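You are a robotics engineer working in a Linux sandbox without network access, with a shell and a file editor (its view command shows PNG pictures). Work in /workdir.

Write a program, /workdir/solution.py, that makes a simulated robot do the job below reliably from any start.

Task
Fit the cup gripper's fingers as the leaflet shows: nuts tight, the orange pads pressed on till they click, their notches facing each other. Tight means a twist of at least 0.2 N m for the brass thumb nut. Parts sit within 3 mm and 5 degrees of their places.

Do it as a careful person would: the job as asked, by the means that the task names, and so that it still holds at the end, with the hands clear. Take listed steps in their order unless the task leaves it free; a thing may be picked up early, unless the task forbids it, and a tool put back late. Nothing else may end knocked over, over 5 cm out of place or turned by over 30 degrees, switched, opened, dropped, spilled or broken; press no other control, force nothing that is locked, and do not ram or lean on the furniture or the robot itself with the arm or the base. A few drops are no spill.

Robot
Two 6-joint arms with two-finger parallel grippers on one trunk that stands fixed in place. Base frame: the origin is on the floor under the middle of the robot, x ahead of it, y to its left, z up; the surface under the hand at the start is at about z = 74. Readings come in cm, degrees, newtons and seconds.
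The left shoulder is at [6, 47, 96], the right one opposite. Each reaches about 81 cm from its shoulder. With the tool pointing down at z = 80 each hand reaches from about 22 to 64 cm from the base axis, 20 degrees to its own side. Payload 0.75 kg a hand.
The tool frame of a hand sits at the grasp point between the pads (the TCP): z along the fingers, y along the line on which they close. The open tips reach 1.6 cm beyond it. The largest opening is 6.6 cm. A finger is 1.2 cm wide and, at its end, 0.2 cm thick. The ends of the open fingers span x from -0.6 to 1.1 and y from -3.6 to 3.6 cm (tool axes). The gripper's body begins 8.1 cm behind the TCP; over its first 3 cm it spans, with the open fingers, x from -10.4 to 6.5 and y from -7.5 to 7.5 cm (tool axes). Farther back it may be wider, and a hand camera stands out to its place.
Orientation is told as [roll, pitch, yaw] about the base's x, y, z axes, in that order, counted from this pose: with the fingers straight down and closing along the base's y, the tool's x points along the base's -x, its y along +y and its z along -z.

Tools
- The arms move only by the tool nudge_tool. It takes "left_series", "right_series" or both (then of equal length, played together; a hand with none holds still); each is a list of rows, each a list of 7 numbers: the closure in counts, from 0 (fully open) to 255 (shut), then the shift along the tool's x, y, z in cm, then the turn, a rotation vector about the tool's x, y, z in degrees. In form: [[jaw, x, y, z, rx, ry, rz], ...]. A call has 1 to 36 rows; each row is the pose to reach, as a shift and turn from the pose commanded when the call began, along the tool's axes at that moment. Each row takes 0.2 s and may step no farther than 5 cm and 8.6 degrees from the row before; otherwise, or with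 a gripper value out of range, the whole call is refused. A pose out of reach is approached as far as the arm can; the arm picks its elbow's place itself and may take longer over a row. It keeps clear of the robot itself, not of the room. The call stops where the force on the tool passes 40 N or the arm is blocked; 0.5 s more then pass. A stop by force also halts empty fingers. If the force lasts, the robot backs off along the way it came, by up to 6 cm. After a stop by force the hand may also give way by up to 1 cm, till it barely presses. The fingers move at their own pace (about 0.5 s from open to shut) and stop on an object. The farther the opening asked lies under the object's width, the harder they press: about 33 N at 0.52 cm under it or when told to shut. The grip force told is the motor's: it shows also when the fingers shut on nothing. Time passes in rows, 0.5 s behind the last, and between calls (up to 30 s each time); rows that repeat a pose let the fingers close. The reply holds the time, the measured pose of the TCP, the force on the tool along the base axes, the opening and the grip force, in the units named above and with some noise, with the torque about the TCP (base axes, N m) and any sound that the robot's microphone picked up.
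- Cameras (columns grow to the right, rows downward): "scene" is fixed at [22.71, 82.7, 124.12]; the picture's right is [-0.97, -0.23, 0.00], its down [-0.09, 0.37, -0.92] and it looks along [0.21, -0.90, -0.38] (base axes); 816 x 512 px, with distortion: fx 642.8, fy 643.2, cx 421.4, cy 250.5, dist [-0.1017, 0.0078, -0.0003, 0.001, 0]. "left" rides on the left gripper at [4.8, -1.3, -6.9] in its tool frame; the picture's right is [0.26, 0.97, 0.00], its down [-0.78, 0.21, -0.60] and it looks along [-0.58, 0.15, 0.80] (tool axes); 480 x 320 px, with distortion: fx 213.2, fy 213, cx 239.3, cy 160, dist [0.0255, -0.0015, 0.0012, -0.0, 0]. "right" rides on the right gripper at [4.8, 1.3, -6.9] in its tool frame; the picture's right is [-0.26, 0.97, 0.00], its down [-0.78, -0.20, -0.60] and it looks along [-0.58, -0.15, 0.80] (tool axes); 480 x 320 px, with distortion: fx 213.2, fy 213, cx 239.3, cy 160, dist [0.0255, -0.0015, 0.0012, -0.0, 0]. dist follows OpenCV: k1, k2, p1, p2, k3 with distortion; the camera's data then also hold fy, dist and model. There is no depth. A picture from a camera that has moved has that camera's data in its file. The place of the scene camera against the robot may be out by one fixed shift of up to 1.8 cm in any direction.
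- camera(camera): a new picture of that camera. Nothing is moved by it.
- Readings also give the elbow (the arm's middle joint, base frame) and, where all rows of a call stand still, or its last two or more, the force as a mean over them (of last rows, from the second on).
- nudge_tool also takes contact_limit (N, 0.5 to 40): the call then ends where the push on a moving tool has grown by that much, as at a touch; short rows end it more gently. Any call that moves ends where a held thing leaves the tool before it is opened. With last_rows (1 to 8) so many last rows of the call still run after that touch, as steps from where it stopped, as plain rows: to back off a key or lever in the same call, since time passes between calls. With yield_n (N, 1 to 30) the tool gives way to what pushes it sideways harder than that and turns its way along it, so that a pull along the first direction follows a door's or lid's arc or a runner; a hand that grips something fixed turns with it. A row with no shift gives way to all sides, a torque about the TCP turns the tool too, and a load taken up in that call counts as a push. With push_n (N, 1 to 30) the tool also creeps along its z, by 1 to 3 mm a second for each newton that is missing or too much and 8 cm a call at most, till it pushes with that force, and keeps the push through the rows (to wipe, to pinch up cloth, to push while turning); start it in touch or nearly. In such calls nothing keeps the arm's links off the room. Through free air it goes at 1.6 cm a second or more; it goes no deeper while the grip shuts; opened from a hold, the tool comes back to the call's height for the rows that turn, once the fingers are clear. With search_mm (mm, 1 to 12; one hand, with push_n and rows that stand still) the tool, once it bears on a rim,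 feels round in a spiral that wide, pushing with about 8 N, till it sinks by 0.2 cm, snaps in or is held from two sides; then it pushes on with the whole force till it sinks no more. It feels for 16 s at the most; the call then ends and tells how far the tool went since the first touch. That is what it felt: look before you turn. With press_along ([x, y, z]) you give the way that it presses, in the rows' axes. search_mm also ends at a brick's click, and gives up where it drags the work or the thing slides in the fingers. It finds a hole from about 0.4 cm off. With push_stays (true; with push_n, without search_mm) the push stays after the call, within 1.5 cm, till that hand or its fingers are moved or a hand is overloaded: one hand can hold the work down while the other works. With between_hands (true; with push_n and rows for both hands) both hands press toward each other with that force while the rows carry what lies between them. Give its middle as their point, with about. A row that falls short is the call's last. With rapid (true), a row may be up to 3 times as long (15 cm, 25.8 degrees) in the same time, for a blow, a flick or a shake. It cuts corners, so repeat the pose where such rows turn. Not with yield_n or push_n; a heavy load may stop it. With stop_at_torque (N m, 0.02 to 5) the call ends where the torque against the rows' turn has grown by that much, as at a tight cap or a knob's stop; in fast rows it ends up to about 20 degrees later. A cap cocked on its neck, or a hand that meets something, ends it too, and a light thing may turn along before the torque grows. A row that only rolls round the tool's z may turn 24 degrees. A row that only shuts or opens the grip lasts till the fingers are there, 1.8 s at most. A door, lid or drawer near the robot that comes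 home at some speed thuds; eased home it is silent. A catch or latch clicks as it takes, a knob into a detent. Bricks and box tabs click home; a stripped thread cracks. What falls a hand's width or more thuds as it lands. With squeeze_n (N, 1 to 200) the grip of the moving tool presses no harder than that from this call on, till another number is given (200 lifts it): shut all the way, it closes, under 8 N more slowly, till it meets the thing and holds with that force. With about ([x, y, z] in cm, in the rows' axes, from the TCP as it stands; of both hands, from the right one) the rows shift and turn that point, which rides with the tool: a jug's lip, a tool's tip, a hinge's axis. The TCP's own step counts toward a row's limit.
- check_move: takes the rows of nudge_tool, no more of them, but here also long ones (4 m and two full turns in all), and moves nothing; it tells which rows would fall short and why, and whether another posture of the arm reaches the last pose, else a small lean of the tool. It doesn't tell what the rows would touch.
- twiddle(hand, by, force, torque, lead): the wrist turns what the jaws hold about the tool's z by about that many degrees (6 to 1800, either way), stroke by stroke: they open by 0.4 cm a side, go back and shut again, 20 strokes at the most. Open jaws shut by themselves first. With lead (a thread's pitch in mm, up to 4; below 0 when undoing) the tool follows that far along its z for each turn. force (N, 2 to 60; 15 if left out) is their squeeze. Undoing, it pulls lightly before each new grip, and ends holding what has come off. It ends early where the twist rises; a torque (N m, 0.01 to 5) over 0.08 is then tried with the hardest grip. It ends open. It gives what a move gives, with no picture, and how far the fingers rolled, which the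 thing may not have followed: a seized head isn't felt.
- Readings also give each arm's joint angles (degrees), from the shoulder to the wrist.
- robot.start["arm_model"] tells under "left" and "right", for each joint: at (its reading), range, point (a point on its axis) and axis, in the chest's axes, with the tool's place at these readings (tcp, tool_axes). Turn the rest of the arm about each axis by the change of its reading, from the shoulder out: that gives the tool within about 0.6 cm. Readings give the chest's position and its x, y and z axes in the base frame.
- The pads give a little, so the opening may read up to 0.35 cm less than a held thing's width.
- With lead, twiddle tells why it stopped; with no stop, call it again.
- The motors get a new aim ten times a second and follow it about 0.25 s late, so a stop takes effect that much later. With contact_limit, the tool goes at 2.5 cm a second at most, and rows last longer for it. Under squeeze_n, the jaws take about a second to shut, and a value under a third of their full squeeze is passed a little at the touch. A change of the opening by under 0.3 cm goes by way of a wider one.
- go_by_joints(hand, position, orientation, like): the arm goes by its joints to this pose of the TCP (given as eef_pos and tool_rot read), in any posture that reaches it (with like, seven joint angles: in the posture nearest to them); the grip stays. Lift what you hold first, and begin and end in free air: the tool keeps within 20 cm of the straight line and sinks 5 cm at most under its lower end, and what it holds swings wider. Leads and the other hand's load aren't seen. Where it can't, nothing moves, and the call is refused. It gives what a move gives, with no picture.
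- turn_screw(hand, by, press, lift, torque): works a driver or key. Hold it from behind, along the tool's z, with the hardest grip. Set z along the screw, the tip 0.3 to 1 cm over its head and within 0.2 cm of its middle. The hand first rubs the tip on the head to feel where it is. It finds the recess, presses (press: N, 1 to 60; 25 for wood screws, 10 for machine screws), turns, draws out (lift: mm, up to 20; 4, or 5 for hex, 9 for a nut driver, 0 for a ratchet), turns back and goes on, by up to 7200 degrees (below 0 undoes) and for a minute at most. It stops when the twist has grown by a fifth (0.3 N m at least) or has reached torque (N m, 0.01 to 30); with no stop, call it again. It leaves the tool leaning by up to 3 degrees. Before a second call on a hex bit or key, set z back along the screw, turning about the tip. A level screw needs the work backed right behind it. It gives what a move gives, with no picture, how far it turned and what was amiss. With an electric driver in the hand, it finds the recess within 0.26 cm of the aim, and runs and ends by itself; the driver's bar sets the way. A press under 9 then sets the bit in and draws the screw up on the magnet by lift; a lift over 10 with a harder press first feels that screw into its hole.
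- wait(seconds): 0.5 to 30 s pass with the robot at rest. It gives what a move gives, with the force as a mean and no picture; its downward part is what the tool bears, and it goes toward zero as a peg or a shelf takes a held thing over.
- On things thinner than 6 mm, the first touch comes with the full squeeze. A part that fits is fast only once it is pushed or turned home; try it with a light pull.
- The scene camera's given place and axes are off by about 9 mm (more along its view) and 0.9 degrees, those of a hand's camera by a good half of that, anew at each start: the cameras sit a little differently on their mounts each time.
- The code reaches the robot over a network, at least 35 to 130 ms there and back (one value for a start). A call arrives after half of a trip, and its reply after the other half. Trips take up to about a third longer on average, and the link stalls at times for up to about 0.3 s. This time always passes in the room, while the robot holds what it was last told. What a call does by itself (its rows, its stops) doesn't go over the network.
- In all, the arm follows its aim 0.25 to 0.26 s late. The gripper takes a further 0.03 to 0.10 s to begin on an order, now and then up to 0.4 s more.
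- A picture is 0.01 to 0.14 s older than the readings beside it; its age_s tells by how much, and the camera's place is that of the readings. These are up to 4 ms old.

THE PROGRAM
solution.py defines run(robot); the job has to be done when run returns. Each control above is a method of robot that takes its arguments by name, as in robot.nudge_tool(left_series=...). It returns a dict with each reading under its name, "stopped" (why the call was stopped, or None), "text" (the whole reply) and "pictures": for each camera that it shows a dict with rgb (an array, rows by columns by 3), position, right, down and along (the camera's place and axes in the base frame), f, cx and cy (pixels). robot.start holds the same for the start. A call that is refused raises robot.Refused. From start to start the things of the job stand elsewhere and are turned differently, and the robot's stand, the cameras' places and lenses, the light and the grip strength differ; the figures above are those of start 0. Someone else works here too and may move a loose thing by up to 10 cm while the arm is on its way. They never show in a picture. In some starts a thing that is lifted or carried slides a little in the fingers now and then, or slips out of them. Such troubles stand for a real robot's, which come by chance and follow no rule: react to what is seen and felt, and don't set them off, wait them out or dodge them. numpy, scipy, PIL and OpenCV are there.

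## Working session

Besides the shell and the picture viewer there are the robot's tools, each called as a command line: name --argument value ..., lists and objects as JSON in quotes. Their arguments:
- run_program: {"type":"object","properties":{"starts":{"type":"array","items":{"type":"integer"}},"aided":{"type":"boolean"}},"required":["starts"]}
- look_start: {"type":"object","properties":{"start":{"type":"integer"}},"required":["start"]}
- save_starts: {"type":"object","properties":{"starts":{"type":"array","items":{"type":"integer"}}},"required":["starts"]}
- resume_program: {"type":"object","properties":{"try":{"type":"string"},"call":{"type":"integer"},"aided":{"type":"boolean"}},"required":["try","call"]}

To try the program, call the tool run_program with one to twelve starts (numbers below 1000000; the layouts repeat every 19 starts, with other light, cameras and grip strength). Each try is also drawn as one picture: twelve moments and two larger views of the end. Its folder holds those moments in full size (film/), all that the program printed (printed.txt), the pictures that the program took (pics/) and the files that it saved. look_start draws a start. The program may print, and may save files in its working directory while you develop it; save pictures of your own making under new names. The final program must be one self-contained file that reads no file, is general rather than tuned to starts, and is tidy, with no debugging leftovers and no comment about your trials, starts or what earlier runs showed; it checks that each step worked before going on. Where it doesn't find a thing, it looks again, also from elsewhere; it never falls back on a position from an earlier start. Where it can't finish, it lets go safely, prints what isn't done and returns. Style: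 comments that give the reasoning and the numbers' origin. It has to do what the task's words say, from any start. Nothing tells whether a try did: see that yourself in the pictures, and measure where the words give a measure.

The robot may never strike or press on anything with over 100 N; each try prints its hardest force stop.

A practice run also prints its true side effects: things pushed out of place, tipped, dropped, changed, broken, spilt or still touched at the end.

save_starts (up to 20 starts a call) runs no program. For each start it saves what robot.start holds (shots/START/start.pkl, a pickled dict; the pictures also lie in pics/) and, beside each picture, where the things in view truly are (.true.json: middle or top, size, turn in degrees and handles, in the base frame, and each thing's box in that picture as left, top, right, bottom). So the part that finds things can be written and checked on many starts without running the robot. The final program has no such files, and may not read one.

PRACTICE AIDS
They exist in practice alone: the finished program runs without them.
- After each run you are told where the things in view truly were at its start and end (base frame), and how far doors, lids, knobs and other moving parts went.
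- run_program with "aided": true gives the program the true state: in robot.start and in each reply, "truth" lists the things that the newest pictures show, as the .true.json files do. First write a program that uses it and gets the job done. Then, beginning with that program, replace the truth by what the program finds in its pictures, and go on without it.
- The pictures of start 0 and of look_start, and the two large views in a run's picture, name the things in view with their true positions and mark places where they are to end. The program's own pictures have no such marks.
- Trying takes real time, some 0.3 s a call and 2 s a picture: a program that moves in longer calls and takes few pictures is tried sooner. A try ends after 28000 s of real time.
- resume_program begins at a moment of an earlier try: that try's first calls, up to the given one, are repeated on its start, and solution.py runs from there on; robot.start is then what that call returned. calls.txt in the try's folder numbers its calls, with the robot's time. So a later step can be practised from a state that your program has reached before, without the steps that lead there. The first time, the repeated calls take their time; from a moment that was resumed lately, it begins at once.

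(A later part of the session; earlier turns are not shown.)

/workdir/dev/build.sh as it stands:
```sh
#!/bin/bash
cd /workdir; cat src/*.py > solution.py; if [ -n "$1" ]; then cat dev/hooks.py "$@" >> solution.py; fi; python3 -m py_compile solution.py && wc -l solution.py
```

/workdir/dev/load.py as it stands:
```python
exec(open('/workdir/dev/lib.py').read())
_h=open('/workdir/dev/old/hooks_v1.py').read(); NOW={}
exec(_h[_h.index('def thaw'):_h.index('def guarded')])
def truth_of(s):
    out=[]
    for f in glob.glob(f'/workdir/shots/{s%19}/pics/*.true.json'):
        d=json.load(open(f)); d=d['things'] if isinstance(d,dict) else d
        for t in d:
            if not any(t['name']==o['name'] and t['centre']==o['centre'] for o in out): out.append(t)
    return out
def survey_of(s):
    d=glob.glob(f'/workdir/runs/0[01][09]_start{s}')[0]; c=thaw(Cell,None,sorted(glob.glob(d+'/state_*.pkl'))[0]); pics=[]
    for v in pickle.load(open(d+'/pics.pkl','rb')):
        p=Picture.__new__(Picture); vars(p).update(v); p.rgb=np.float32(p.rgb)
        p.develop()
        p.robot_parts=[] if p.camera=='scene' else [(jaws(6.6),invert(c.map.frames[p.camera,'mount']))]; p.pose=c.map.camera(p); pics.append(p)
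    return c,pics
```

```bash
cd /workdir; cat dev/hooks.py dev/none.py; cat dev/dry.py | head -80
```

```text
# ======== development hooks (not in the final program)
import pickle, time, traceback, sys, json, warnings, builtins
warnings.filterwarnings('ignore','Gimbal')
np.set_printoptions(suppress=True,linewidth=220,precision=2)
LIMIT=2200; LOG=open('log.txt','w'); REC=[]; FITS=[]; T0=time.time(); NOW={'t':0,'n':0,'truth':{}}
def log(*a):
    builtins.print('[%d %.0f]'%(NOW['n'],NOW['t']),*a,file=LOG,flush=True)
def print(*a):
    log('!!',*a)
    if sys.exc_info()[0]: log('!! at',' < '.join(f.name for f in traceback.extract_tb(sys.exc_info()[2])[::-1]))
    builtins.print(*a)
class Spy:
    def __init__(s,r): s.r=r; s.start=r.start; s.Refused=r.Refused; NOW['truth']=r.start.get('truth')
    def __getattr__(s,name):
        def call(**kw):
            o=getattr(s.r,name)(**kw); NOW['n']+=1; NOW['t']=o.get('time_s',NOW['t'])
            if NOW['t']>LIMIT: raise SystemExit('time limit')
            if o.get('truth'): NOW['truth']=o['truth']
            REC.append((name,kw,{k:v for k,v in o.items() if k!='pictures'}))
            extra=[l for l in o['text'].split('\n') if l and not l.startswith(('time_s','left_','right_','chest','left joints','right joints','truth'))]
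            if name!='camera':
                h=kw.get('hand') or ('left' if 'left_series' in kw else 'right')
                log('  ',name[:5],h[0],len(kw.get(h+'_series',[])),{k[:5]:v for k,v in kw.items() if 'series' not in k and k!='hand'} or '',o.get(h+'_eef_pos'),'F',o.get(h+'_ft_force'),'M',o.get(h+'_moment'),'w',o.get(h+'_grip_width'),*extra,*([o['stopped']] if o['stopped'] and not any(o['stopped'] in e for e in extra) else []))
            elif o.get('heard'): log('   heard',o['heard'])
            return o
        return call
def dots(im,uv,col,s):
    for u in uv: cv2.circle(im,(int(round((u[0]+.5)*s*4-2)),int(round((u[1]+.5)*s*4-2))),3,col,-1,cv2.LINE_AA,2)
_fit=Map.fit
def _logfit(self,p,t,*a,**k):
    f=_fit(self,p,t,*a,**k); f.kind=(t.kind.upper() if t is self.target else t.kind) if t else 'jaws'; FITS.append(f); return f
Map.fit=_logfit
_study=Map.study
def _logstudy(self,camera,*a,**k):
    NOW['pic']=a[0]; NOW['opening']=a[1] if len(a)>1 else None
    FITS.clear(); p=_study(self,camera,*a,**k); s=2
    log('  pic',camera[0],' '.join('%s:%d/%.2f/%.1f/%.1f'%(f.kind[:2],f.count,f.match,f.blur,f.surprise) for f in FITS if f.match and (f.kind.isupper() or f.kind=='body' or not f.good)))
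    im=cv2.resize(p.rgb[...,::-1].clip(0,255).astype(np.uint8),None,fx=s,fy=s,interpolation=cv2.INTER_CUBIC)
    for f in FITS:
        if f.match and f.kind!='jaws': dots(im,f.pixels[f.hits],(0,255,0),s); dots(im,f.pixels[~f.hits],(0,0,255),s)
    cv2.imwrite('fit_%03d_%s.jpg'%(NOW['n'],camera),im); return p
Map.study=_logstudy
def deg(R): return np.degrees(Rotation.from_matrix(R[:3,:3]).as_euler('xyz'))
NAMES={'dowel':'steel dowel','finger':'gripper finger','nut':'brass thumb nut','pad':'finger pad','block':'dowel block'}
def tell(m,t):
    c=m.middle(t); tr=[x for x in NOW['truth'] or [] if x['name']==NAMES.get(t.kind)]; x=min(tr,key=lambda x:length(c-x['centre'])) if tr else None
    return '%s %s %s %s'%(t.kind,t.holder or '',c,deg(m.pose(t)).round(1))+(' TRUE %s %s %s'%(x['centre'],x['yaw'],x['tilt']) if x and length(c-x['centre'])<5 else '')
def show(m):
    for t in m.things: log('   ',tell(m,t))
class Pk(pickle.Pickler):
    def persistent_id(s,o):
        if isinstance(o,Spy): return ('robot',)
        if isinstance(o,type) and globals().get(o.__name__) is o: return ('g',o.__name__)
        if isinstance(o,Shape): return next((('s',k) for k,v in SHAPES.items() if v is o),None)
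        if isinstance(o,np.ndarray) and o.size>100000: return ('none',)
def load_job(path,robot):
    class U(pickle.Unpickler):
        def persistent_load(s,p): return robot if p[0]=='robot' else globals()[p[1]] if p[0]=='g' else SHAPES[p[1]] if p[0]=='s' else None
    NOW['n'],job=U(open(path,'rb')).load(); return job
def wrap(cls,name,before=None,after=None):
    f=getattr(cls,name)
    def g(self,*a,**k):
        if before: before(self,*a,**k)
        r=f(self,*a,**k)
        if after: after(self,r,*a,**k)
        return r
    setattr(cls,name,g)
def _lean(T): return np.degrees(np.arccos(-T[2,2].clip(-1,1)))
def _save(j,kind): Pk(open('state_%03d.pkl'%NOW['n'],'wb')).dump((NOW['n'],j)); log('== advance',kind,'cpu %.0f'%time.process_time())
wrap(Job,'advance',_save)
wrap(Cell,'take_stock',None,lambda c,r:show(c.map))
wrap(Cell,'find',lambda c,k:log('= find',k),lambda c,r,k:[log('= found',tell(c.map,t)) for t in c.things(k)])
wrap(Cell,'confirm',None,lambda c,r,t,*a:log('= confirm',r,tell(c.map,t)))
wrap(Cell,'search',None,lambda c,r,k,*a,**kw:log('  search',k,'%.2f'%r[0],None if r[1] is None else r[1][:3,3]))
wrap(Job,'pick',lambda j,m:log('= pick',m.hand,tell(j.map,m.thing),'cost %.1f'%m.cost,'pinch',m.point,m.width,'lean %.0f'%_lean(j.map.pose(m.thing)@m.twin@m.hold),'skew %.0f'%(length(m.squaring)/DEG),'station',None if m.stations is None else m.stations[0,:3,3]))
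wrap(Job,'still_held',None,lambda j,r,t:log('    held',tell(j.map,t),'in hand',place(j.map.frames[t],[t.shape.middle])[0],j.map.frames[t][:3,2]))
wrap(Job,'insert',lambda j,t,s:log('= insert',t.kind,j.seat(t.kind,s)[:3,3]),lambda j,r,t,s:log('= inserted',tell(j.map,t),np.array(j.offset(t,j.seat(t.kind,s)))*[1,1,1/DEG]))
wrap(Job,'set_down',lambda j,t,s:log('= set_down',t.kind),lambda j,r,t,s:log('= set',tell(j.map,t)))
wrap(Job,'slide_home',lambda j,t,g,e:log('    slide from',np.array(j.offset(t,g()))*[1,1,1/DEG]),lambda j,r,t,g,e:log('    slid to',np.array(j.offset(t,g()))*[1,1,1/DEG]))
wrap(Job,'tighten',lambda j,t:log('= tighten',tell(j.map,t)),lambda j,r,t:log('= tightened',tell(j.map,t),j.offset(t,j.seat('nut',t.side))[1]))
wrap(Planner,'swing',None,lambda p,r,*a:log('= swing',r[0],'lean %.0f'%_lean(r[1][0]),len(r[1])*7.5))
wrap(Job,'stroke',None,lambda j,r,n,h,T,tq,fast:log('    stroke',tq,r[0],'%.0f deg'%(r[1]*360),[(t['centre'][2],t['yaw']) for t in NOW['truth'] or [] if 'nut' in t['name'] and length(j.map.middle(n)-t['centre'])<4]))
wrap(Job,'inspect',None,lambda j,r,t,s,*a:log('= inspect',r,tell(j.map,t),np.array(j.offset(t,j.seat(t.kind,s)))*[1,1,1/DEG]))
DUMP=[]
_chk=Map.check
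def chk(self,p,t):
    if t is self.target and p.camera!='scene':
        e,eff=self.in_view(p,t); back=invert(self.camera(p))
        DUMP.append(dict(n=NOW['n'],rgb=NOW['pic'],kind=t.kind,held=t.holder,expected=e,spread=eff@self.spread@eff.T,mount=self.frames[p.camera,'mount'],opening=NOW['opening'],others=[(o.kind,back@self.pose(o)) for o in self.things if o is not t],truth=NOW['truth'],camera=self.camera(p)))
    _chk(self,p,t)
Map.check=chk
RESUME=None
_run=run
def run(robot):
    robot=Spy(robot)
    try:
        if RESUME:
            job=load_job(RESUME,robot); Cell.take_stock=lambda c:None; Job.__init__=lambda j,r:vars(j).update(vars(job))
        _run(robot)
    except BaseException: log(traceback.format_exc()); builtins.print(traceback.format_exc()[-300:])
    finally: pickle.dump(REC,open('rec.pkl','wb')); pickle.dump(DUMP,open('dump.pkl','wb')); log('real %.0f s cpu %.0f s'%(time.time()-T0,time.process_time()))

# kinematic dry run with perfect perception: tests planner, ways and reach
exec(open('/workdir/dev/load.py').read())
LAY=pickle.load(open('/workdir/dev/layouts.pkl','rb'))
def truth_job(s,rnd=None):
    r=type('R',(),{'Refused':KeyError})(); r.start=pickle.load(open(f'/workdir/shots/{s}/start.pkl','rb')); j=Job(r); c=j.cell
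    for k,M in LAY[s]: c.map.put(c.body if k=='body' else Thing(k),M,.1,0,0,0)
    if rnd is not None:
        for h in HANDS: c.map.offsets[h]=rnd.normal(0,1,6)*np.array([.7,.5,.5,2.5,2,2.5])*DEG
    for h in HANDS: c.map.moved(h,c.arms[h].joints)
    return j
S=dict(t=0,w=0,out=[],turn=0)
def follow(self,path,stride=3.0,turn=7*DEG,free=True,**o):
    n=len(resample(np.vstack([self.joints,path]),stride,turn)); S['t']+=.9+.2*n; self.stopped=None; self.joints=np.array(path)[-1]
    if 'stop_at_torque' in o:
        S['turn']+=len(path)*turn
        if S['turn']>6*2*np.pi: self.stopped='torque grew'
    self.sounds='snap'
Arm.follow=follow; Arm.relax=lambda s:None
def set_jaws(self,o): self.closure=round(255*(1-min(o/6.6,1))); self.opening=o or S['w']-.1; S['t']+=1.3
Arm.set_jaws=set_jaws
def look(self,cam):
    for t in self.map.things: t.sight=True
Cell.look=look; Cell.take_stock=lambda s:None
lean=lambda T:np.degrees(np.arccos(-T[2,2].clip(-1,1)))
_pick=Job.pick
def pick(self,m):
    S['w']=m.width; T=self.map.pose(m.thing)@m.twin@m.hold; sk=length(m.squaring)/DEG
    S['out'].append('%s:%s %.1f %.0f%s%s%s'%(m.thing.kind[0],m.hand[0],m.cost,lean(T),'v' if T[2,0]>.05 else '',' SKEW%.0f'%sk if sk>1 else '','>' if m.stations is not None else '')); _pick(self,m)
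Job.pick=pick
_st=Planner.swing
def st(self,n,s):
    h,T=_st(self,n,s); S['turn']=0; S['w']=2.66; S['out'].append('[%s %.0f %d]'%(h[0],lean(T[0]),(len(T)-1)*7.5)); return h,T
Planner.swing=st
import builtins
def print(*a):
    if not str(a[0]).startswith('Done'): S['out'].append('!! '+' '.join(map(str,a[1:] or a)))
    if str(a[0]).startswith('Trying') and sum(o.startswith('!!') for o in S['out'])>2: raise Trouble('enough')
def go(j,name):
    S.update(t=0,out=[]); t0=time.time()
    try: j.work()
    except Trouble as e: print('GIVE UP',e)
    j.finish(); builtins.print(name,' | '.join(S['out'])[:900],'sim %.0f cpu %.0f'%(S['t'],time.time()-t0),flush=True)
if __name__=='__main__':
    for s in map(int,sys.argv[1:]): go(truth_job(s%19,np.random.default_rng(s) if s>18 else None),s)
```

```bash
cd /workdir; (OMP_NUM_THREADS=1 OPENBLAS_NUM_THREADS=1 timeout 500 python3 dev/dry.py 12 0 > /tmp/d1.txt 2>&1 &  OMP_NUM_THREADS=1 OPENBLAS_NUM_THREADS=1 timeout 500 python3 dev/dry.py 7 4 > /tmp/d2.txt 2>&1; wait); cat /tmp/d1.txt /tmp/d2.txt; dev/build.sh dev/none.py
```

```text
12 d:l 5.0 30 | d:l 0.0 0 | f:r 0.8 22v | f:l 0.4 7v | n:r 0.5 0 | [r 0 300] | n:l 0.8 8v | [l 0 300] | p:r -1.2 43> | p:r 1.5 22v | p:l 0.6 15 sim 545 cpu 162
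0 d:l 0.5 15 | d:r 2.2 30v | f:l 1.8 37v | f:r 1.0 22v | n:r 5.1 45v | [l 15 135] | n:r 0.6 7 | [r 0 300] | p:l -0.3 38v SKEW23> | p:l 1.7 37v | p:l 5.1 15> | p:r 1.3 22v sim 618 cpu 125
7 d:r 1.6 30v | d:l 0.9 15 | f:l -0.1 43v SKEW16> | f:l 6.0 0> | f:r 2.8 30v | f:l 1.8 30v | n:r 1.6 22 | [r 30 105] | n:l 2.3 23v | [l 23 127] | p:l -1.2 33> | p:r 8.8 52 | p:l 4.2 37 sim 828 cpu 168
4 d:l 1.2 22 | d:l 0.2 0 | f:l 1.8 30v | f:r 3.8 0> | f:l 0.5 15 | n:r 1.8 22 | [r 38 120] | n:l 0.4 0 | [l 0 300] | p:r -0.5 56 SKEW29> | p:r 3.2 45v | p:l 1.2 7v sim 715 cpu 124
1989 solution.py
```

run_program --starts '[0,2,4,7,8,11,12,15]' --aided true

```text
start 0: the program ran to its end; ended at 1212 s after 679 calls; force stops 0; side effects: none; picture: runs/024_start0/film.png
truly, at the start (base frame, cm): steel dowel middle [56.5, 24.5, 76.2], turned 107.0 degrees; gripper finger middle [35.0, 27.6, 78.0], turned 105.0 degrees; steel dowel middle [28.2, 16.4, 76.2], turned -146.0 degrees; gripper finger middle [31.1, -4.3, 78.0], turned 0.0 degrees; brass thumb nut middle [41.1, -18.3, 74.8], turned 63.0 degrees; finger pad middle [41.5, 10.9, 75.5], turned -42.0 degrees; brass thumb nut middle [49.0, -19.9, 74.8], turned 39.0 degrees; finger pad middle [60.4, 6.0, 75.5], turned 147.0 degrees; dowel block middle [46.8, 19.5, 75.1], turned -90.0 degrees
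truly, at the end (base frame, cm): steel dowel middle [50.3, 4.2, 84.6], turned 93.0 degrees; gripper finger middle [50.2, 5.7, 88.0], turned 90.0 degrees; gripper finger middle [50.3, -9.8, 88.0], turned -90.0 degrees; brass thumb nut middle [50.3, -13.0, 86.0], turned 14.0 degrees; finger pad middle [50.2, 1.2, 92.1], turned 89.0 degrees; brass thumb nut middle [50.3, 9.0, 86.0], turned -69.0 degrees; finger pad middle [50.3, -5.3, 92.1], turned -91.0 degrees; scrap tray middle [46.3, -58.0, 75.6], turned -90.0 degrees
Trying again, since stopped in row 1 (left hand): the held thing left the tool; the commanded pose is now the measured one
Trying again, since stopped in row 2 (left hand): the held thing left the tool; the commanded pose is now the measured one
Trying again, since the pad is not where it was
Done: dowels and fingers seated, nuts tightened, pads clicked on.

start 2: the program ran to its end; ended at 747 s after 479 calls; force stops 0; side effects: none; picture: runs/024_start2/film.png
truly, at the start (base frame, cm): steel dowel middle [36.4, -5.5, 76.2], turned 74.0 degrees; gripper finger middle [31.0, -27.3, 78.0], turned -179.0 degrees; steel dowel middle [37.6, 6.4, 74.6], turned -96.0 degrees; gripper finger middle [50.2, -20.3, 78.0], turned -49.0 degrees; brass thumb nut middle [30.7, -4.7, 74.8], turned 110.0 degrees; finger pad middle [38.2, -15.9, 75.5], turned -131.0 degrees; brass thumb nut middle [23.7, -6.7, 74.8], turned 66.0 degrees; finger pad middle [32.2, 15.2, 75.5], turned 101.0 degrees; dowel block middle [41.8, 19.5, 75.1], turned -90.0 degrees; leaflet middle [69.0, -9.2, 87.3], turned -89.0 degrees
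truly, at the end (base frame, cm): steel dowel middle [45.3, -8.2, 84.6], turned 58.0 degrees; gripper finger middle [45.3, 5.7, 88.0], turned 90.0 degrees; steel dowel middle [45.3, 4.2, 84.6], turned 59.0 degrees; gripper finger middle [45.3, -9.8, 88.0], turned -90.0 degrees; brass thumb nut middle [45.3, 9.0, 86.0], turned 60.0 degrees; finger pad middle [45.2, -5.2, 92.1], turned -90.0 degrees; brass thumb nut middle [45.3, -13.0, 86.0], turned -79.0 degrees; finger pad middle [45.3, 1.2, 92.1], turned 90.0 degrees; red coupler middle [44.4, 51.5, 74.9], turned 0.0 degrees
Done: dowels and fingers seated, nuts tightened, pads clicked on.

start 4: the program ran to its end; ended at 1053 s after 591 calls; force stops 0; side effects: none; picture: runs/024_start4/film.png
truly, at the start (base frame, cm): steel dowel middle [26.7, 33.2, 76.2], turned -95.0 degrees; gripper finger middle [39.3, -11.8, 78.0], turned -129.0 degrees; steel dowel middle [61.7, 24.0, 76.2], turned 64.0 degrees; gripper finger middle [40.2, -24.6, 78.0], turned 155.0 degrees; brass thumb nut middle [58.8, -17.9, 74.8], turned 161.0 degrees; finger pad middle [58.2, -4.0, 75.5], turned -124.0 degrees; brass thumb nut middle [34.9, 7.3, 74.8], turned 176.0 degrees; finger pad middle [35.9, 2.5, 75.5], turned -93.0 degrees; dowel block middle [46.8, 29.5, 75.1], turned -90.0 degrees; leaflet middle [75.0, -2.4, 87.3], turned -83.0 degrees; red coupler middle [49.4, 61.5, 74.9], turned 0.0 degrees
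truly, at the end (base frame, cm): gripper finger middle [50.2, 0.3, 88.0], turned -90.0 degrees; steel dowel middle [50.3, 1.8, 84.6], turned 35.0 degrees; gripper finger middle [50.2, 15.8, 88.0], turned 89.0 degrees; brass thumb nut middle [50.3, -3.0, 86.0], turned 159.0 degrees; finger pad middle [50.3, 4.8, 92.1], turned -91.0 degrees; brass thumb nut middle [50.3, 19.0, 86.0], turned 180.0 degrees; finger pad middle [50.2, 11.2, 92.1], turned 90.0 degrees; scrap tray middle [46.3, -48.0, 75.6], turned -90.0 degrees; red coupler middle [49.4, 61.5, 74.9], turned 0.0 degrees
Trying again, since stopped in row 3 (left hand): the held thing left the tool; the commanded pose is now the measured one
Done: dowels and fingers seated, nuts tightened, pads clicked on.

start 7: the program ran to its end; ended at 1463 s after 729 calls; force stops 0; side effects: none; picture: runs/024_start7/film.png
truly, at the start (base frame, cm): steel dowel middle [50.6, 14.7, 76.2], turned 152.0 degrees; gripper finger middle [64.9, 7.4, 78.0], turned 91.0 degrees; steel dowel middle [40.3, 1.8, 76.2], turned -86.0 degrees; gripper finger middle [45.3, 3.7, 78.0], turned 86.0 degrees; brass thumb nut middle [39.6, -8.9, 74.8], turned 178.0 degrees; finger pad middle [33.4, -19.0, 75.5], turned 2.0 degrees; brass thumb nut middle [47.9, -8.5, 74.8], turned -122.0 degrees; finger pad middle [61.4, 17.9, 75.5], turned -168.0 degrees; dowel block middle [51.8, 24.5, 75.1], turned -90.0 degrees; scrap tray middle [51.3, -53.0, 75.6], turned -90.0 degrees
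truly, at the end (base frame, cm): steel dowel middle [55.3, 9.2, 84.6], turned 114.0 degrees; gripper finger middle [55.2, -4.7, 88.0], turned -90.0 degrees; gripper finger middle [55.3, 10.7, 88.0], turned 91.0 degrees; brass thumb nut middle [55.3, 14.0, 86.0], turned 115.0 degrees; finger pad middle [55.2, -0.2, 92.2], turned -90.0 degrees; brass thumb nut middle [55.3, -8.0, 86.0], turned -163.0 degrees; finger pad middle [55.3, 6.1, 92.2], turned 90.0 degrees; scrap tray middle [51.3, -53.0, 75.6], turned -90.0 degrees
Trying again, since stopped in row 18 (left hand): the held thing left the tool; the commanded pose is now the measured one
Trying again, since something may have been moved
Done: dowels and fingers seated, nuts tightened, pads clicked on.

start 8: the program ran to its end; ended at 1043 s after 635 calls; force stops 0; side effects: none; picture: runs/024_start8/film.png
truly, at the start (base frame, cm): steel dowel middle [42.3, -7.4, 76.2], turned 0.0 degrees; gripper finger middle [35.9, 19.6, 78.0], turned -61.0 degrees; steel dowel middle [66.4, 24.1, 76.2], turned 160.0 degrees; gripper finger middle [44.1, 7.2, 78.0], turned -101.0 degrees; brass thumb nut middle [48.4, -27.6, 74.8], turned 136.0 degrees; finger pad middle [54.8, -18.8, 75.5], turned -37.0 degrees; brass thumb nut middle [51.6, -12.4, 74.8], turned -158.0 degrees; finger pad middle [37.7, 2.9, 75.5], turned 109.0 degrees; dowel block middle [51.8, 24.5, 75.1], turned -90.0 degrees
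truly, at the end (base frame, cm): steel dowel middle [55.3, -3.2, 84.6], turned 30.0 degrees; gripper finger middle [55.4, 10.7, 88.0], turned 90.0 degrees; steel dowel middle [55.3, 9.2, 84.6], turned 146.0 degrees; gripper finger middle [55.3, -4.7, 88.0], turned -90.0 degrees; brass thumb nut middle [55.3, -8.0, 86.0], turned -31.0 degrees; finger pad middle [55.3, -0.2, 92.1], turned -90.0 degrees; brass thumb nut middle [55.3, 14.0, 86.0], turned 106.0 degrees; finger pad middle [55.4, 6.2, 92.1], turned 90.0 degrees; scrap tray middle [51.3, -53.0, 75.6], turned -90.0 degrees
Done: dowels and fingers seated, nuts tightened, pads clicked on.

start 11: the program ran to its end; ended at 1052 s after 594 calls; force stops 0; side effects: none; picture: runs/024_start11/film.png
truly, at the start (base frame, cm): steel dowel middle [59.4, -6.8, 76.2], turned -112.0 degrees; gripper finger middle [34.1, -18.6, 78.0], turned 2.0 degrees; steel dowel middle [28.5, 15.5, 76.2], turned 170.0 degrees; gripper finger middle [34.4, 0.8, 78.0], turned -56.0 degrees; brass thumb nut middle [36.8, -27.5, 74.8], turned 99.0 degrees; finger pad middle [30.2, -28.9, 75.5], turned 91.0 degrees; brass thumb nut middle [54.8, -27.4, 74.8], turned -143.0 degrees; finger pad middle [46.0, 20.8, 75.5], turned 4.0 degrees; dowel block middle [46.8, 9.5, 75.1], turned -90.0 degrees
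truly, at the end (base frame, cm): gripper finger middle [50.3, -4.2, 88.0], turned 92.0 degrees; steel dowel middle [50.3, -18.2, 84.6], turned 110.0 degrees; gripper finger middle [50.4, -19.7, 88.0], turned -90.0 degrees; brass thumb nut middle [50.3, -23.0, 86.0], turned 81.0 degrees; finger pad middle [50.4, -15.2, 92.1], turned -90.0 degrees; brass thumb nut middle [50.3, -1.0, 86.0], turned 133.0 degrees; finger pad middle [50.4, -8.7, 92.1], turned 90.0 degrees; red coupler middle [49.4, 41.5, 74.9], turned 0.0 degrees
Trying again, since something may have been moved
Done: dowels and fingers seated, nuts tightened, pads clicked on.

start 12: the program ran to its end; ended at 816 s after 509 calls; force stops 0; side effects: none; picture: runs/024_start12/film.png
truly, at the start (base frame, cm): steel dowel middle [37.6, 4.0, 74.6], turned 91.0 degrees; gripper finger middle [36.8, -21.1, 78.0], turned 101.0 degrees; steel dowel middle [35.5, 9.1, 76.2], turned 2.0 degrees; gripper finger middle [30.4, 17.5, 78.0], turned -98.0 degrees; brass thumb nut middle [25.6, 8.5, 74.8], turned -4.0 degrees; finger pad middle [29.8, -14.6, 75.5], turned -88.0 degrees; brass thumb nut middle [44.5, -26.0, 74.8], turned 174.0 degrees; finger pad middle [46.3, -12.1, 75.5], turned 29.0 degrees; dowel block middle [41.8, 24.5, 75.1], turned -90.0 degrees; leaflet middle [72.2, 5.7, 87.3], turned -90.0 degrees
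truly, at the end (base frame, cm): steel dowel middle [45.3, -3.2, 84.6], turned -110.0 degrees; gripper finger middle [45.3, -4.7, 88.0], turned -90.0 degrees; steel dowel middle [45.3, 9.2, 84.6], turned 0.0 degrees; gripper finger middle [45.3, 10.8, 88.0], turned 90.0 degrees; brass thumb nut middle [45.3, 14.0, 86.0], turned -91.0 degrees; finger pad middle [45.3, -0.2, 92.1], turned -90.0 degrees; brass thumb nut middle [45.3, -8.0, 86.0], turned 165.0 degrees; finger pad middle [45.3, 6.3, 92.1], turned 89.0 degrees; scrap tray middle [41.3, -53.0, 75.6], turned -90.0 degrees; red coupler middle [44.4, 56.5, 74.9], turned 0.0 degrees
Done: dowels and fingers seated, nuts tightened, pads clicked on.

start 15: the program ran to its end; ended at 951 s after 597 calls; force stops 0; side effects: none; picture: runs/024_start15/film.png
truly, at the start (base frame, cm): steel dowel middle [30.8, 23.6, 76.2], turned -49.0 degrees; gripper finger middle [35.5, -6.7, 78.0], turned 59.0 degrees; steel dowel middle [45.4, -5.1, 77.0], turned -5.0 degrees; gripper finger middle [38.6, 7.9, 78.0], turned -69.0 degrees; brass thumb nut middle [44.9, -21.4, 74.8], turned -149.0 degrees; finger pad middle [28.4, -26.2, 75.5], turned -133.0 degrees; brass thumb nut middle [46.5, -15.1, 74.8], turned 98.0 degrees; finger pad middle [52.2, 27.4, 75.5], turned -134.0 degrees; dowel block middle [46.8, 19.5, 75.1], turned -90.0 degrees; scrap tray middle [46.3, -58.0, 75.6], turned -90.0 degrees
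truly, at the end (base frame, cm): gripper finger middle [50.3, -9.7, 88.0], turned -89.0 degrees; steel dowel middle [50.3, -8.2, 84.6], turned 79.0 degrees; gripper finger middle [50.3, 5.8, 88.0], turned 89.0 degrees; brass thumb nut middle [50.3, -13.0, 86.0], turned 106.0 degrees; finger pad middle [50.3, 1.2, 92.1], turned 89.0 degrees; brass thumb nut middle [50.3, 9.0, 86.0], turned 25.0 degrees; finger pad middle [50.2, -5.1, 92.1], turned -90.0 degrees; red coupler middle [49.4, 51.5, 74.9], turned 0.0 degrees; scrap tray middle [46.3, -58.0, 75.6], turned -90.0 degrees
Trying again, since something may have been moved
Done: dowels and fingers seated, nuts tightened, pads clicked on.
```

```bash
cd /workdir/runs; for s in 0 4; do echo "--- $s"; grep -E "\] (= (pick|insert|set|find|found|confirm|inspect)|!!|real)" 024_start$s/log.txt | cut -c1-210; done
```

```text
--- 0
[30 48] = pick left dowel  [56.56 24.59 76.2 ] [0. 0. 0.] TRUE [56.5, 24.5, 76.2] 107.0 0 cost 0.6 pinch [0.  0.  3.6] 1.2 lean 15 skew 0 station None
[44 98] = insert dowel [50.31  4.29 82.4 ]
[58 113] = inserted dowel  [50.29  4.26 84.59] [ -0.   0. -45.] TRUE [50.3, 4.2, 84.6] 93.0 0 [ 0.01 -0.01  0.01]
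[58 113] = pick right dowel  [28.14 16.52 76.2 ] [0. 0. 0.] TRUE [28.2, 16.4, 76.2] -146.0 0 cost 2.2 pinch [0.  0.  3.6] 1.2 lean 30 skew 0 station None
[70 139] = insert dowel [50.29 -8.12 82.4 ]
[89 165] = inserted dowel  [50.28 -8.12 84.6 ] [  0.1   0.1 165. ] TRUE [50.3, -8.2, 84.6] 94.0 0 [ 0.02 -0.    0.11]
[89 165] = pick left finger  [34.96 27.64 77.99] [ -0.    0.1 104.9] TRUE [35.0, 27.6, 78.0] 105.0 0 cost 1.8 pinch [-4.17  0.    5.3 ] 3.2 lean 38 skew 0 station None
[104 188] = insert finger [50.3   5.86 83.95]
[105 190] !! Trying again, since stopped in row 1 (left hand): the held thing left the tool; the commanded pose is now the measured one
[105 190] !! at drive < travel < go < insert < g < advance < g < work
[105 190] = find finger
[118 224] = confirm True finger  [35.06 27.83 77.99] [ -0.1  -0.1 107.7] TRUE [35.1, 27.7, 78.0] 108.0 0
[118 224] = found finger  [31.12 -4.22 77.97] [ 0.  -0.1 -0.4] TRUE [31.1, -4.3, 78.0] 0.0 0
[118 224] = found finger  [35.06 27.83 77.99] [ -0.1  -0.1 107.7] TRUE [35.1, 27.7, 78.0] 108.0 0
[118 224] = pick left finger  [35.06 27.83 77.99] [ -0.1  -0.1 107.7] TRUE [35.1, 27.7, 78.0] 108.0 0 cost 2.1 pinch [-4.17  0.    5.3 ] 3.2 lean 30 skew 0 station None
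[129 237] = insert finger [50.29  5.86 83.95]
[148 257] = inserted finger  [50.26  5.83 87.99] [ 0.2 -0.1 89.9] TRUE [50.2, 5.7, 88.0] 90.0 0 [0.09 0.04 0.2 ]
[148 257] = pick right finger  [31.14 -4.19 77.99] [ 0.1  0.1 -0.2] TRUE [31.1, -4.3, 78.0] 0.0 0 cost 1.3 pinch [-4.17  0.    5.3 ] 3.2 lean 23 skew 0 station None
[160 274] = insert finger [50.32 -9.67 83.95]
[182 303] = inserted finger  [50.29 -9.73 87.97] [ -0.2   0.2 -90.5] TRUE [50.3, -9.8, 88.0] -90.0 0 [0.08 0.02 0.56]
[182 303] = pick right nut  [ 49.09 -19.83  74.75] [ 0.  -0.2  0. ] TRUE [49.0, -19.9, 74.8] 39.0 0 cost 5.3 pinch [0.  0.  1.1] 2.66 lean 45 skew 0 station None
[193 336] = insert nut [50.34  9.1  85.1 ]
[213 368] = inserted nut  [50.34  9.09 86.75] [   0.   -0. -150.] TRUE [50.3, 9.0, 86.7] -14.0 0 [0.02 0.85 0.03]
[351 645] = pick right nut  [ 41.14 -18.23  74.75] [-0.2 -0.   0. ] TRUE [41.1, -18.3, 74.8] 63.0 0 cost 0.7 pinch [0.  0.  1.1] 2.66 lean 7 skew 0 station None
[365 671] = insert nut [ 50.35 -12.91  85.1 ]
[379 687] = inserted nut  [ 50.33 -12.91  86.75] [   0.   -0. -135.] TRUE [50.3, -13.0, 86.7] 35.0 0 [0.   0.85 0.05]
[491 859] = pick left pad  [60.37  6.1  75.55] [ -0.5  -0.1 147.1] TRUE [60.4, 6.0, 75.5] 147.0 0 cost -0.2 pinch [-0.17 -0.07  1.98] 3.4 lean 35 skew 21 station [27.93  0.5  74.  ]
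[505 912] = set_down pad
[509 924] !! Trying again, since stopped in row 2 (left hand): the held thing left the tool; the commanded pose is now the measured one
[509 924] !! at drive < trace < straight < set_down < g < advance < g < work
[512 928] = find pad
[530 963] = confirm True pad  [27.91  7.86 75.52] [   0.1    0.1 -154.5] TRUE [27.9, 7.7, 75.5] 24.0 0
[530 963] = found pad  [41.51 11.07 75.44] [ -0.2   0.3 -42. ] TRUE [41.5, 10.9, 75.5] -42.0 0
[530 963] = found pad  [27.91  7.86 75.52] [   0.1    0.1 -154.5] TRUE [27.9, 7.7, 75.5] 24.0 0
[530 963] = pick left pad  [41.51 11.07 75.44] [ -0.2   0.3 -42. ] TRUE [41.5, 10.9, 75.5] -42.0 0 cost 7.5 pinch [0.3 0.  1.8] 3.4 lean 7 skew 0 station [34.13 -1.35 74.  ]
[541 982] = set_down pad
[549 995] = set pad  [34.34 -1.55 75.49] [ 0.  -0.1 60. ] TRUE [34.3, -1.7, 75.5] 60.0 0
[549 995] = pick left pad  [34.34 -1.55 75.49] [ 0.  -0.1 60. ] TRUE [34.3, -1.7, 75.5] 60.0 0 cost 2.5 pinch [0.3 0.  1.8] 3.4 lean 30 skew 0 station None
[560 1007] = insert pad [50.28  1.3  90.49]
[574 1024] = inserted pad  [50.28  1.27 92.03] [-0.3 -0.3 89.6] TRUE [50.2, 1.2, 92.1] 89.0 0 [0.03 0.03 0.59]
[574 1024] = pick left pad  [27.89  7.87 75.52] [   0.1   -0.1 -154.8] TRUE [27.9, 7.7, 75.5] 24.0 0 cost 4.9 pinch [0.3 0.  1.8] 3.4 lean 8 skew 0 station [34.13  0.85 74.  ]
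[584 1052] = confirm True pad  [27.91  7.97 75.51] [   0.1   -0.1 -154.8] TRUE [27.9, 7.7, 75.5] 24.0 0
[594 1067] = set_down pad
[609 1094] = confirm False pad  [34.13  0.85 75.5 ] [  0.   0. -60.] TRUE [34.3, 0.5, 75.5] 120.0 0
[609 1094] !! Trying again, since the pad is not where it was
[609 1094] !! at sight < let_go < set_down < g < advance < g < work
[609 1094] = find pad
[628 1134] = confirm True pad  [34.21  0.74 75.56] [  0.1   0.1 119.5] TRUE [34.3, 0.5, 75.5] 120.0 0
[628 1134] = found pad  [50.29  1.27 92.05] [-0.4 -0.1 89.4] TRUE [50.2, 1.2, 92.1] 89.0 0
[628 1134] = found pad  [34.21  0.74 75.56] [  0.1   0.1 119.5] TRUE [34.3, 0.5, 75.5] 120.0 0
[628 1134] = pick left pad  [34.21  0.74 75.56] [  0.1   0.1 119.5] TRUE [34.3, 0.5, 75.5] 120.0 0 cost 5.2 pinch [0.3 0.  1.8] 3.4 lean 8 skew 0 station [27.98  0.7  74.  ]
[639 1151] = set_down pad
[647 1164] = set pad  [28.23  0.64 75.49] [ -0.1  -0.  -29.8] TRUE [28.2, 0.5, 75.5] -30.0 0
[647 1164] = pick right pad  [28.23  0.64 75.49] [ -0.1  -0.  -29.8] TRUE [28.2, 0.5, 75.5] -30.0 0 cost 1.5 pinch [0.3 0.  1.8] 3.4 lean 22 skew 0 station None
[660 1188] = insert pad [50.31 -5.15 90.46]
[678 1208] = inserted pad  [50.31 -5.17 91.99] [ -0.2  -0.4 -90.3] TRUE [50.3, -5.3, 92.1] -91.0 0 [0.03 0.03 0.24]
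[679 1212] !! Done: dowels and fingers seated, nuts tightened, pads clicked on.
[679 1212] real 1385 s cpu 301 s
--- 4
[30 53] = pick left dowel  [61.86 24.26 76.2 ] [0. 0. 0.] TRUE [61.7, 24.0, 76.2] 64.0 0 cost 1.1 pinch [0.  0.  3.6] 1.2 lean 22 skew 0 station None
[41 100] !! Trying again, since stopped in row 3 (left hand): the held thing left the tool; the commanded pose is now the measured one
[41 100] !! at drive < trace < straight < pick < g < advance < g < work
[44 104] = find dowel
[57 121] = confirm True dowel  [61.79 24.51 76.2 ] [-0.  0. -0.] TRUE [61.6, 24.3, 76.2] 63.0 0
[57 121] = found dowel  [26.83 33.37 76.2 ] [0. 0. 0.] TRUE [26.7, 33.2, 76.2] -95.0 0
[57 121] = found dowel  [61.79 24.51 76.2 ] [-0.  0. -0.] TRUE [61.6, 24.3, 76.2] 63.0 0
[57 121] = pick left dowel  [61.79 24.51 76.2 ] [-0.  0. -0.] TRUE [61.6, 24.3, 76.2] 63.0 0 cost 1.2 pinch [0.  0.  3.6] 1.2 lean 22 skew 0 station None
[68 149] = insert dowel [50.5   2.01 82.4 ]
[82 163] = inserted dowel  [50.5   2.04 84.6 ] [  0.   0. -45.] TRUE [50.3, 1.8, 84.6] 35.0 0 [ 0.02 -0.    0.05]
[82 163] = pick left dowel  [26.83 33.37 76.2 ] [0. 0. 0.] TRUE [26.7, 33.2, 76.2] -95.0 0 cost 0.4 pinch [0.  0.  3.6] 1.2 lean 0 skew 0 station None
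[93 180] = insert dowel [50.47 14.43 82.4 ]
[110 195] = inserted dowel  [50.52 14.44 84.6 ] [ -0.1   0.  -45. ] TRUE [50.3, 14.2, 84.6] -80.0 0 [0.06 0.   0.11]
[110 195] = pick left finger  [ 39.44 -11.64  78.  ] [   0.2   -0.5 -130. ] TRUE [39.3, -11.8, 78.0] -129.0 0 cost 1.8 pinch [-4.17  0.    5.3 ] 1.4 lean 30 skew 0 station None
[122 216] = insert finger [50.47  0.44 83.95]
[143 244] = inserted finger  [50.52  0.43 87.95] [  0.   -0.2 -90.2] TRUE [50.3, 0.2, 88.0] -90.0 0 [ 0.05 -0.    0.23]
[143 244] = pick right finger  [ 40.32 -24.4   77.99] [  0.4   0.1 155.6] TRUE [40.2, -24.6, 78.0] 155.0 0 cost 3.8 pinch [-4.17  0.    5.3 ] 1.4 lean 0 skew 0 station [27.78 -8.1  74.  ]
[156 274] = set_down finger
[165 288] = set finger  [27.85 -8.08 77.99] [ -0.2   0.2 -30.4] TRUE [27.7, -8.3, 78.0] -30.0 0
[165 288] = pick left finger  [27.85 -8.08 77.99] [ -0.2   0.2 -30.4] TRUE [27.7, -8.3, 78.0] -30.0 0 cost 0.5 pinch [-4.17  0.    5.3 ] 1.4 lean 15 skew 0 station None
[179 307] = insert finger [50.48 15.99 83.95]
[195 326] = inserted finger  [50.46 16.02 87.97] [ 0.2  0.1 89.5] TRUE [50.2, 15.8, 88.0] 89.0 0 [0.05 0.02 0.57]
[195 326] = pick right nut  [ 59.   -17.75  74.79] [-0.2 -0.1  0. ] TRUE [58.8, -17.9, 74.8] 161.0 0 cost 1.9 pinch [0.  0.  1.1] 2.66 lean 23 skew 0 station None
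[209 361] = insert nut [50.49 -2.78 85.1 ]
[226 382] = inserted nut  [50.51 -2.8  86.74] [   0.1   -0.  -135. ] TRUE [50.3, -3.0, 86.7] 180.0 0 [0.01 0.84 0.05]
[380 714] = pick left nut  [35.05  7.55 74.74] [-0.2 -0.   0. ] TRUE [34.9, 7.3, 74.8] 176.0 0 cost 0.4 pinch [0.  0.  1.1] 2.66 lean 0 skew 0 station None
[392 739] = insert nut [50.49 19.21 85.1 ]
[406 754] = inserted nut  [50.51 19.21 86.75] [  0.  -0. -30.] TRUE [50.3, 19.0, 86.7] -161.0 0 [0.01 0.85 0.01]
[512 908] = pick right pad  [58.35 -3.79 75.51] [  -0.5    0.2 -123.1] TRUE [58.2, -4.0, 75.5] -124.0 0 cost -0.5 pinch [0.58 0.04 2.17] 3.4 lean 55 skew 28 station [28.1 -8.5 74. ]
[524 956] = set_down pad
[532 969] = set pad  [28.49 -7.72 75.5 ] [ -0.   -0.  -61.6] TRUE [28.4, -7.9, 75.5] -62.0 0
[532 969] = pick right pad  [28.49 -7.72 75.5 ] [ -0.   -0.  -61.6] TRUE [28.4, -7.9, 75.5] -62.0 0 cost 3.3 pinch [0.3 0.  1.8] 3.4 lean 45 skew 0 station None
[544 985] = insert pad [50.52  5.02 90.52]
[558 1002] = inserted pad  [50.49  5.01 92.02] [  0.4   0.1 -90.6] TRUE [50.3, 4.8, 92.1] -91.0 0 [ 0.02 -0.01  0.46]
[558 1002] = pick left pad  [36.08  2.76 75.46] [ -0.4   0.1 -92.8] TRUE [35.9, 2.5, 75.5] -93.0 0 cost 1.2 pinch [0.3 0.  1.8] 3.4 lean 8 skew 0 station None
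[570 1020] = insert pad [50.42 11.43 90.48]
[590 1049] = inserted pad  [50.42 11.42 92.  ] [ 0.2  0.6 89.7] TRUE [50.2, 11.2, 92.1] 90.0 0 [0.03 0.02 0.63]
[591 1053] !! Done: dowels and fingers seated, nuts tightened, pads clicked on.
[591 1053] real 1287 s cpu 272 s
```

```bash
cd /workdir/runs; awk '{n=substr($1,2)+0} (n>=97 && n<=106)' 024_start0/log.txt | cut -c1-250; echo; awk '{n=substr($1,2)+0} (n>=500 && n<=531)' 024_start0/log.txt | cut -c1-250; echo;  awk '{n=substr($1,2)+0} (n>=36 && n<=45)' 024_start4/log.txt | cut -c1-250
```

```text
[97 183]    nudge l 5  [35.39, 24.41, 79.54] F [-2.9, 0.5, 2.7] M [-0.02, 0.05, -0.05] w 4.55
[98 183]   pic l FI:287/0.92/0.5/0.8
[99 184]    nudge l 1  [35.43, 24.24, 79.62] F [-1.3, 0.2, -2.9] M [0.06, -0.05, 0.0] w 4.55
[100 184]   pic l FI:283/0.91/0.3/0.4
[101 185]    nudge l 2  [35.47, 24.24, 79.65] F [-0.5, 0.8, 0.3] M [-0.09, -0.03, -0.05] w 3.12
[102 187]    nudge l 3  [35.47, 24.21, 81.8] F [-0.3, 0.1, -5.5] M [0.01, -0.09, 0.03] w 3.12
[103 188]    nudge l 3  [35.22, 25.25, 84.55] F [3.6, -2.1, -2.9] M [0.02, -0.05, 0.01] w 0.01
[104 188]   pic l FI:56/0.42/3.0/3.0 FI:33/0.43/13.6/1.7 FI:42/0.28/21.7/0.9
[104 188]     held finger left [34.77 28.69 83.01] [  0.4  -0.2 104.3] in hand [-3.83  0.   -0.55] [ 0.61  0.   -0.79]
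[104 188] = insert finger [50.3   5.86 83.95]
[105 190]    nudge l 10  [35.35, 25.08, 84.61] F [2.4, -1.0, 0.0] M [-0.01, 0.05, 0.01] w 0.01 stopped in row 1 (left hand): the held thing left the tool; the commanded pose is now the measured one
[105 190] !! Trying again, since stopped in row 1 (left hand): the held thing left the tool; the commanded pose is now the measured one
[105 190] !! at drive < travel < go < insert < g < advance < g < work
[105 190] == advance finger cpu 98
[105 190] = find finger
[106 193]    nudge l 7  [33.29, 22.6, 92.14] F [0.7, 0.2, -3.3] M [-0.09, -0.04, 0.0] w 0.01

[500 908]    nudge l 5  [60.01, 6.52, 76.59] F [-8.6, 5.4, 1.4] M [-0.01, -0.04, -0.02] w 5.39
[501 908]   pic l bo:152/0.74/0.6/1.7 PA:137/0.96/0.5/2.0
[502 909]    nudge l 2  [60.27, 6.36, 77.08] F [-6.6, 4.6, 3.9] M [-0.08, -0.11, 0.0] w 3.57
[503 910]    nudge l 3  [60.08, 6.53, 79.13] F [10.5, -5.7, -3.5] M [0.0, -0.05, -0.03] w 3.44
[504 912]    nudge l 3  [59.49, 7.59, 81.65] F [8.4, -5.6, -3.2] M [0.0, -0.02, 0.05] w 3.44
[505 912]   pic l bo:223/0.79/0.7/1.8 PA:117/0.96/7.1/1.5
[505 912]     held pad left [59.82  7.11 80.18] [ 12.6   0.1 148.4] TRUE [59.8, 7.1, 80.2] 148.0 13 in hand [-0.4  -0.08  1.86] [ 0.46  0.13 -0.88]
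[505 912] = set_down pad
[506 921]    nudge l 29  [30.15, 6.77, 81.88] F [1.2, -0.7, 1.8] M [0.1, 0.01, -0.01] w 3.44
[507 921]   pic l PA:118/0.96/0.8/1.5
[507 921]     held pad left [29.65  6.68 80.27] [ 0.1 -0.6 29.7] TRUE [29.7, 6.5, 80.4] 29.0 1 in hand [-0.42 -0.07  1.87] [ 0.47  0.13 -0.88]
[508 923]    nudge l 5  [28.37, 6.11, 78.29] F [-0.1, -3.1, 4.0] M [0.21, -0.14, 0.0] w 0.01
[509 924]    nudge l 7  [28.36, 6.06, 78.27] F [2.3, -2.6, 2.5] M [0.08, 0.01, -0.02] w 0.01 stopped in row 2 (left hand): the held thing left the tool; the commanded pose is now the measured one
[509 924] !! Trying again, since stopped in row 2 (left hand): the held thing left the tool; the commanded pose is now the measured one
[509 924] !! at drive < trace < straight < set_down < g < advance < g < work
[510 925]    nudge l 1  [28.36, 6.06, 78.28] F [2.4, -2.5, 2.0] M [0.04, 0.04, 0.03] w 0.01
[511 926]    nudge l 2  [28.36, 6.12, 78.3] F [-1.4, 1.4, 0.2] M [-0.02, -0.04, 0.02] w 1.29
[512 928]    nudge l 6  [30.72, 6.85, 83.36] F [-0.3, -0.9, -2.4] M [-0.08, 0.01, -0.01] w 1.29
[512 928] == advance pad cpu 238
[512 928] = find pad
[513 930]    nudge l 5  [26.28, 1.62, 96.44] F [-0.4, -0.6, -2.7] M [-0.03, -0.03, 0.04] w 1.29
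[514 932]    nudge l 2  [26.34, 1.6, 96.56] F [-0.5, 0.9, -2.3] M [0.04, -0.03, 0.05] w 6.58
[515 932]   pic l bo:350/0.86/0.6/0.3
[516 934]    nudge l 6  [13.1, 6.16, 90.53] F [2.0, -6.6, -0.1] M [0.07, 0.02, 0.05] w 6.58
[517 934]   pic l bo:86/0.77/0.7/0.8
[518 936]    nudge l 4  [22.96, 6.21, 94.97] F [0.2, 0.7, -2.1] M [0.02, 0.03, 0.09] w 6.58
[519 936]   pic l bo:308/0.79/0.5/0.3
[520 938]    nudge l 7  [21.62, 14.13, 92.36] F [1.0, -4.4, -1.1] M [-0.02, 0.03, 0.06] w 6.58
[521 938]   pic l bo:124/0.76/0.6/0.4
[522 942]    nudge l 16  [36.97, 46.93, 114.92] F [-0.5, -0.7, -2.8] M [0.05, -0.1, -0.01] w 6.58
[523 946]    nudge r 16  [35.02, -7.17, 92.84] F [-6.3, -4.3, 0.1] M [-0.05, -0.08, -0.03] w 3.95
[524 948]    nudge r 2  [35.14, -7.03, 92.84] F [3.0, 3.0, 0.8] M [-0.02, -0.03, 0.01] w 6.58
[525 948]   pic r bo:110/0.74/0.9/1.2
[525 948]   search pad 0.45 [27.99  7.82 74.  ]
[526 956]    nudge r 16  [37.13, -46.72, 114.84] F [3.9, -0.2, 3.5] M [-0.01, 0.05, 0.05] w 6.58
[527 960]    nudge l 14  [26.36, 17.51, 88.28] F [0.4, -0.9, 2.1] M [0.02, 0.0, 0.01] w 6.58
[528 960]   pic l bo:333/0.69/0.5/1.3
[529 963]    nudge l 10  [28.93, 11.91, 84.21] F [-0.5, -0.7, 0.9] M [0.04, 0.02, 0.01] w 6.58
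[530 963]   pic l bo:128/0.79/0.8/1.0
[530 963] = confirm True pad  [27.91  7.86 75.52] [   0.1    0.1 -154.5] TRUE [27.9, 7.7, 75.5] 24.0 0
[530 963] = found pad  [41.51 11.07 75.44] [ -0.2   0.3 -42. ] TRUE [41.5, 10.9, 75.5] -42.0 0
[530 963] = found pad  [27.91  7.86 75.52] [   0.1    0.1 -154.5] TRUE [27.9, 7.7, 75.5] 24.0 0
[530 963] = pick left pad  [41.51 11.07 75.44] [ -0.2   0.3 -42. ] TRUE [41.5, 10.9, 75.5] -42.0 0 cost 7.5 pinch [0.3 0.  1.8] 3.4 lean 7 skew 0 station [34.13 -1.35 74.  ]
[531 971]    nudge l 2  [28.91, 12.03, 83.95] F [0.1, -0.4, 1.5] M [-0.01, 0.01, 0.0] w 4.72

[36 94]   pic l DO:51/0.98/0.7/0.9
[37 96]    nudge l 5  [61.85, 24.86, 78.66] F [-6.3, 1.8, 1.6] M [0.02, 0.07, -0.03] w 2.52
[38 96]   pic l DO:70/0.98/0.8/0.4
[39 98]    nudge l 2  [61.95, 24.83, 78.68] F [-6.2, 2.9, 1.2] M [0.01, -0.04, -0.02] w 1.06
[40 99]    nudge l 3  [61.91, 24.87, 80.96] F [0.9, -0.1, -3.4] M [-0.03, -0.04, 0.03] w 0.0
[41 100]    nudge l 3  [61.55, 24.92, 82.02] F [-7.0, 2.4, 0.4] M [0.03, 0.05, 0.01] w 0.0 stopped in row 3 (left hand): the held thing left the tool; the commanded pose is now the measured one
[41 100] !! Trying again, since stopped in row 3 (left hand): the held thing left the tool; the commanded pose is now the measured one
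[41 100] !! at drive < trace < straight < pick < g < advance < g < work
[42 101]    nudge l 1  [61.6, 24.9, 81.98] F [-6.9, 1.8, 1.1] M [0.05, 0.06, 0.06] w 0.0
[43 102]    nudge l 2  [61.77, 24.89, 82.04] F [-2.6, 1.3, 0.5] M [0.01, 0.01, 0.01] w 1.28
[44 104]    nudge l 6  [59.93, 25.35, 86.89] F [7.6, -2.7, -1.4] M [0.02, 0.05, 0.05] w 1.28
[44 104] == advance dowel cpu 79
[44 104] = find dowel
[45 106]    nudge l 4  [50.1, 30.98, 90.17] F [5.6, -1.5, -0.7] M [0.01, -0.11, -0.02] w 1.28
```

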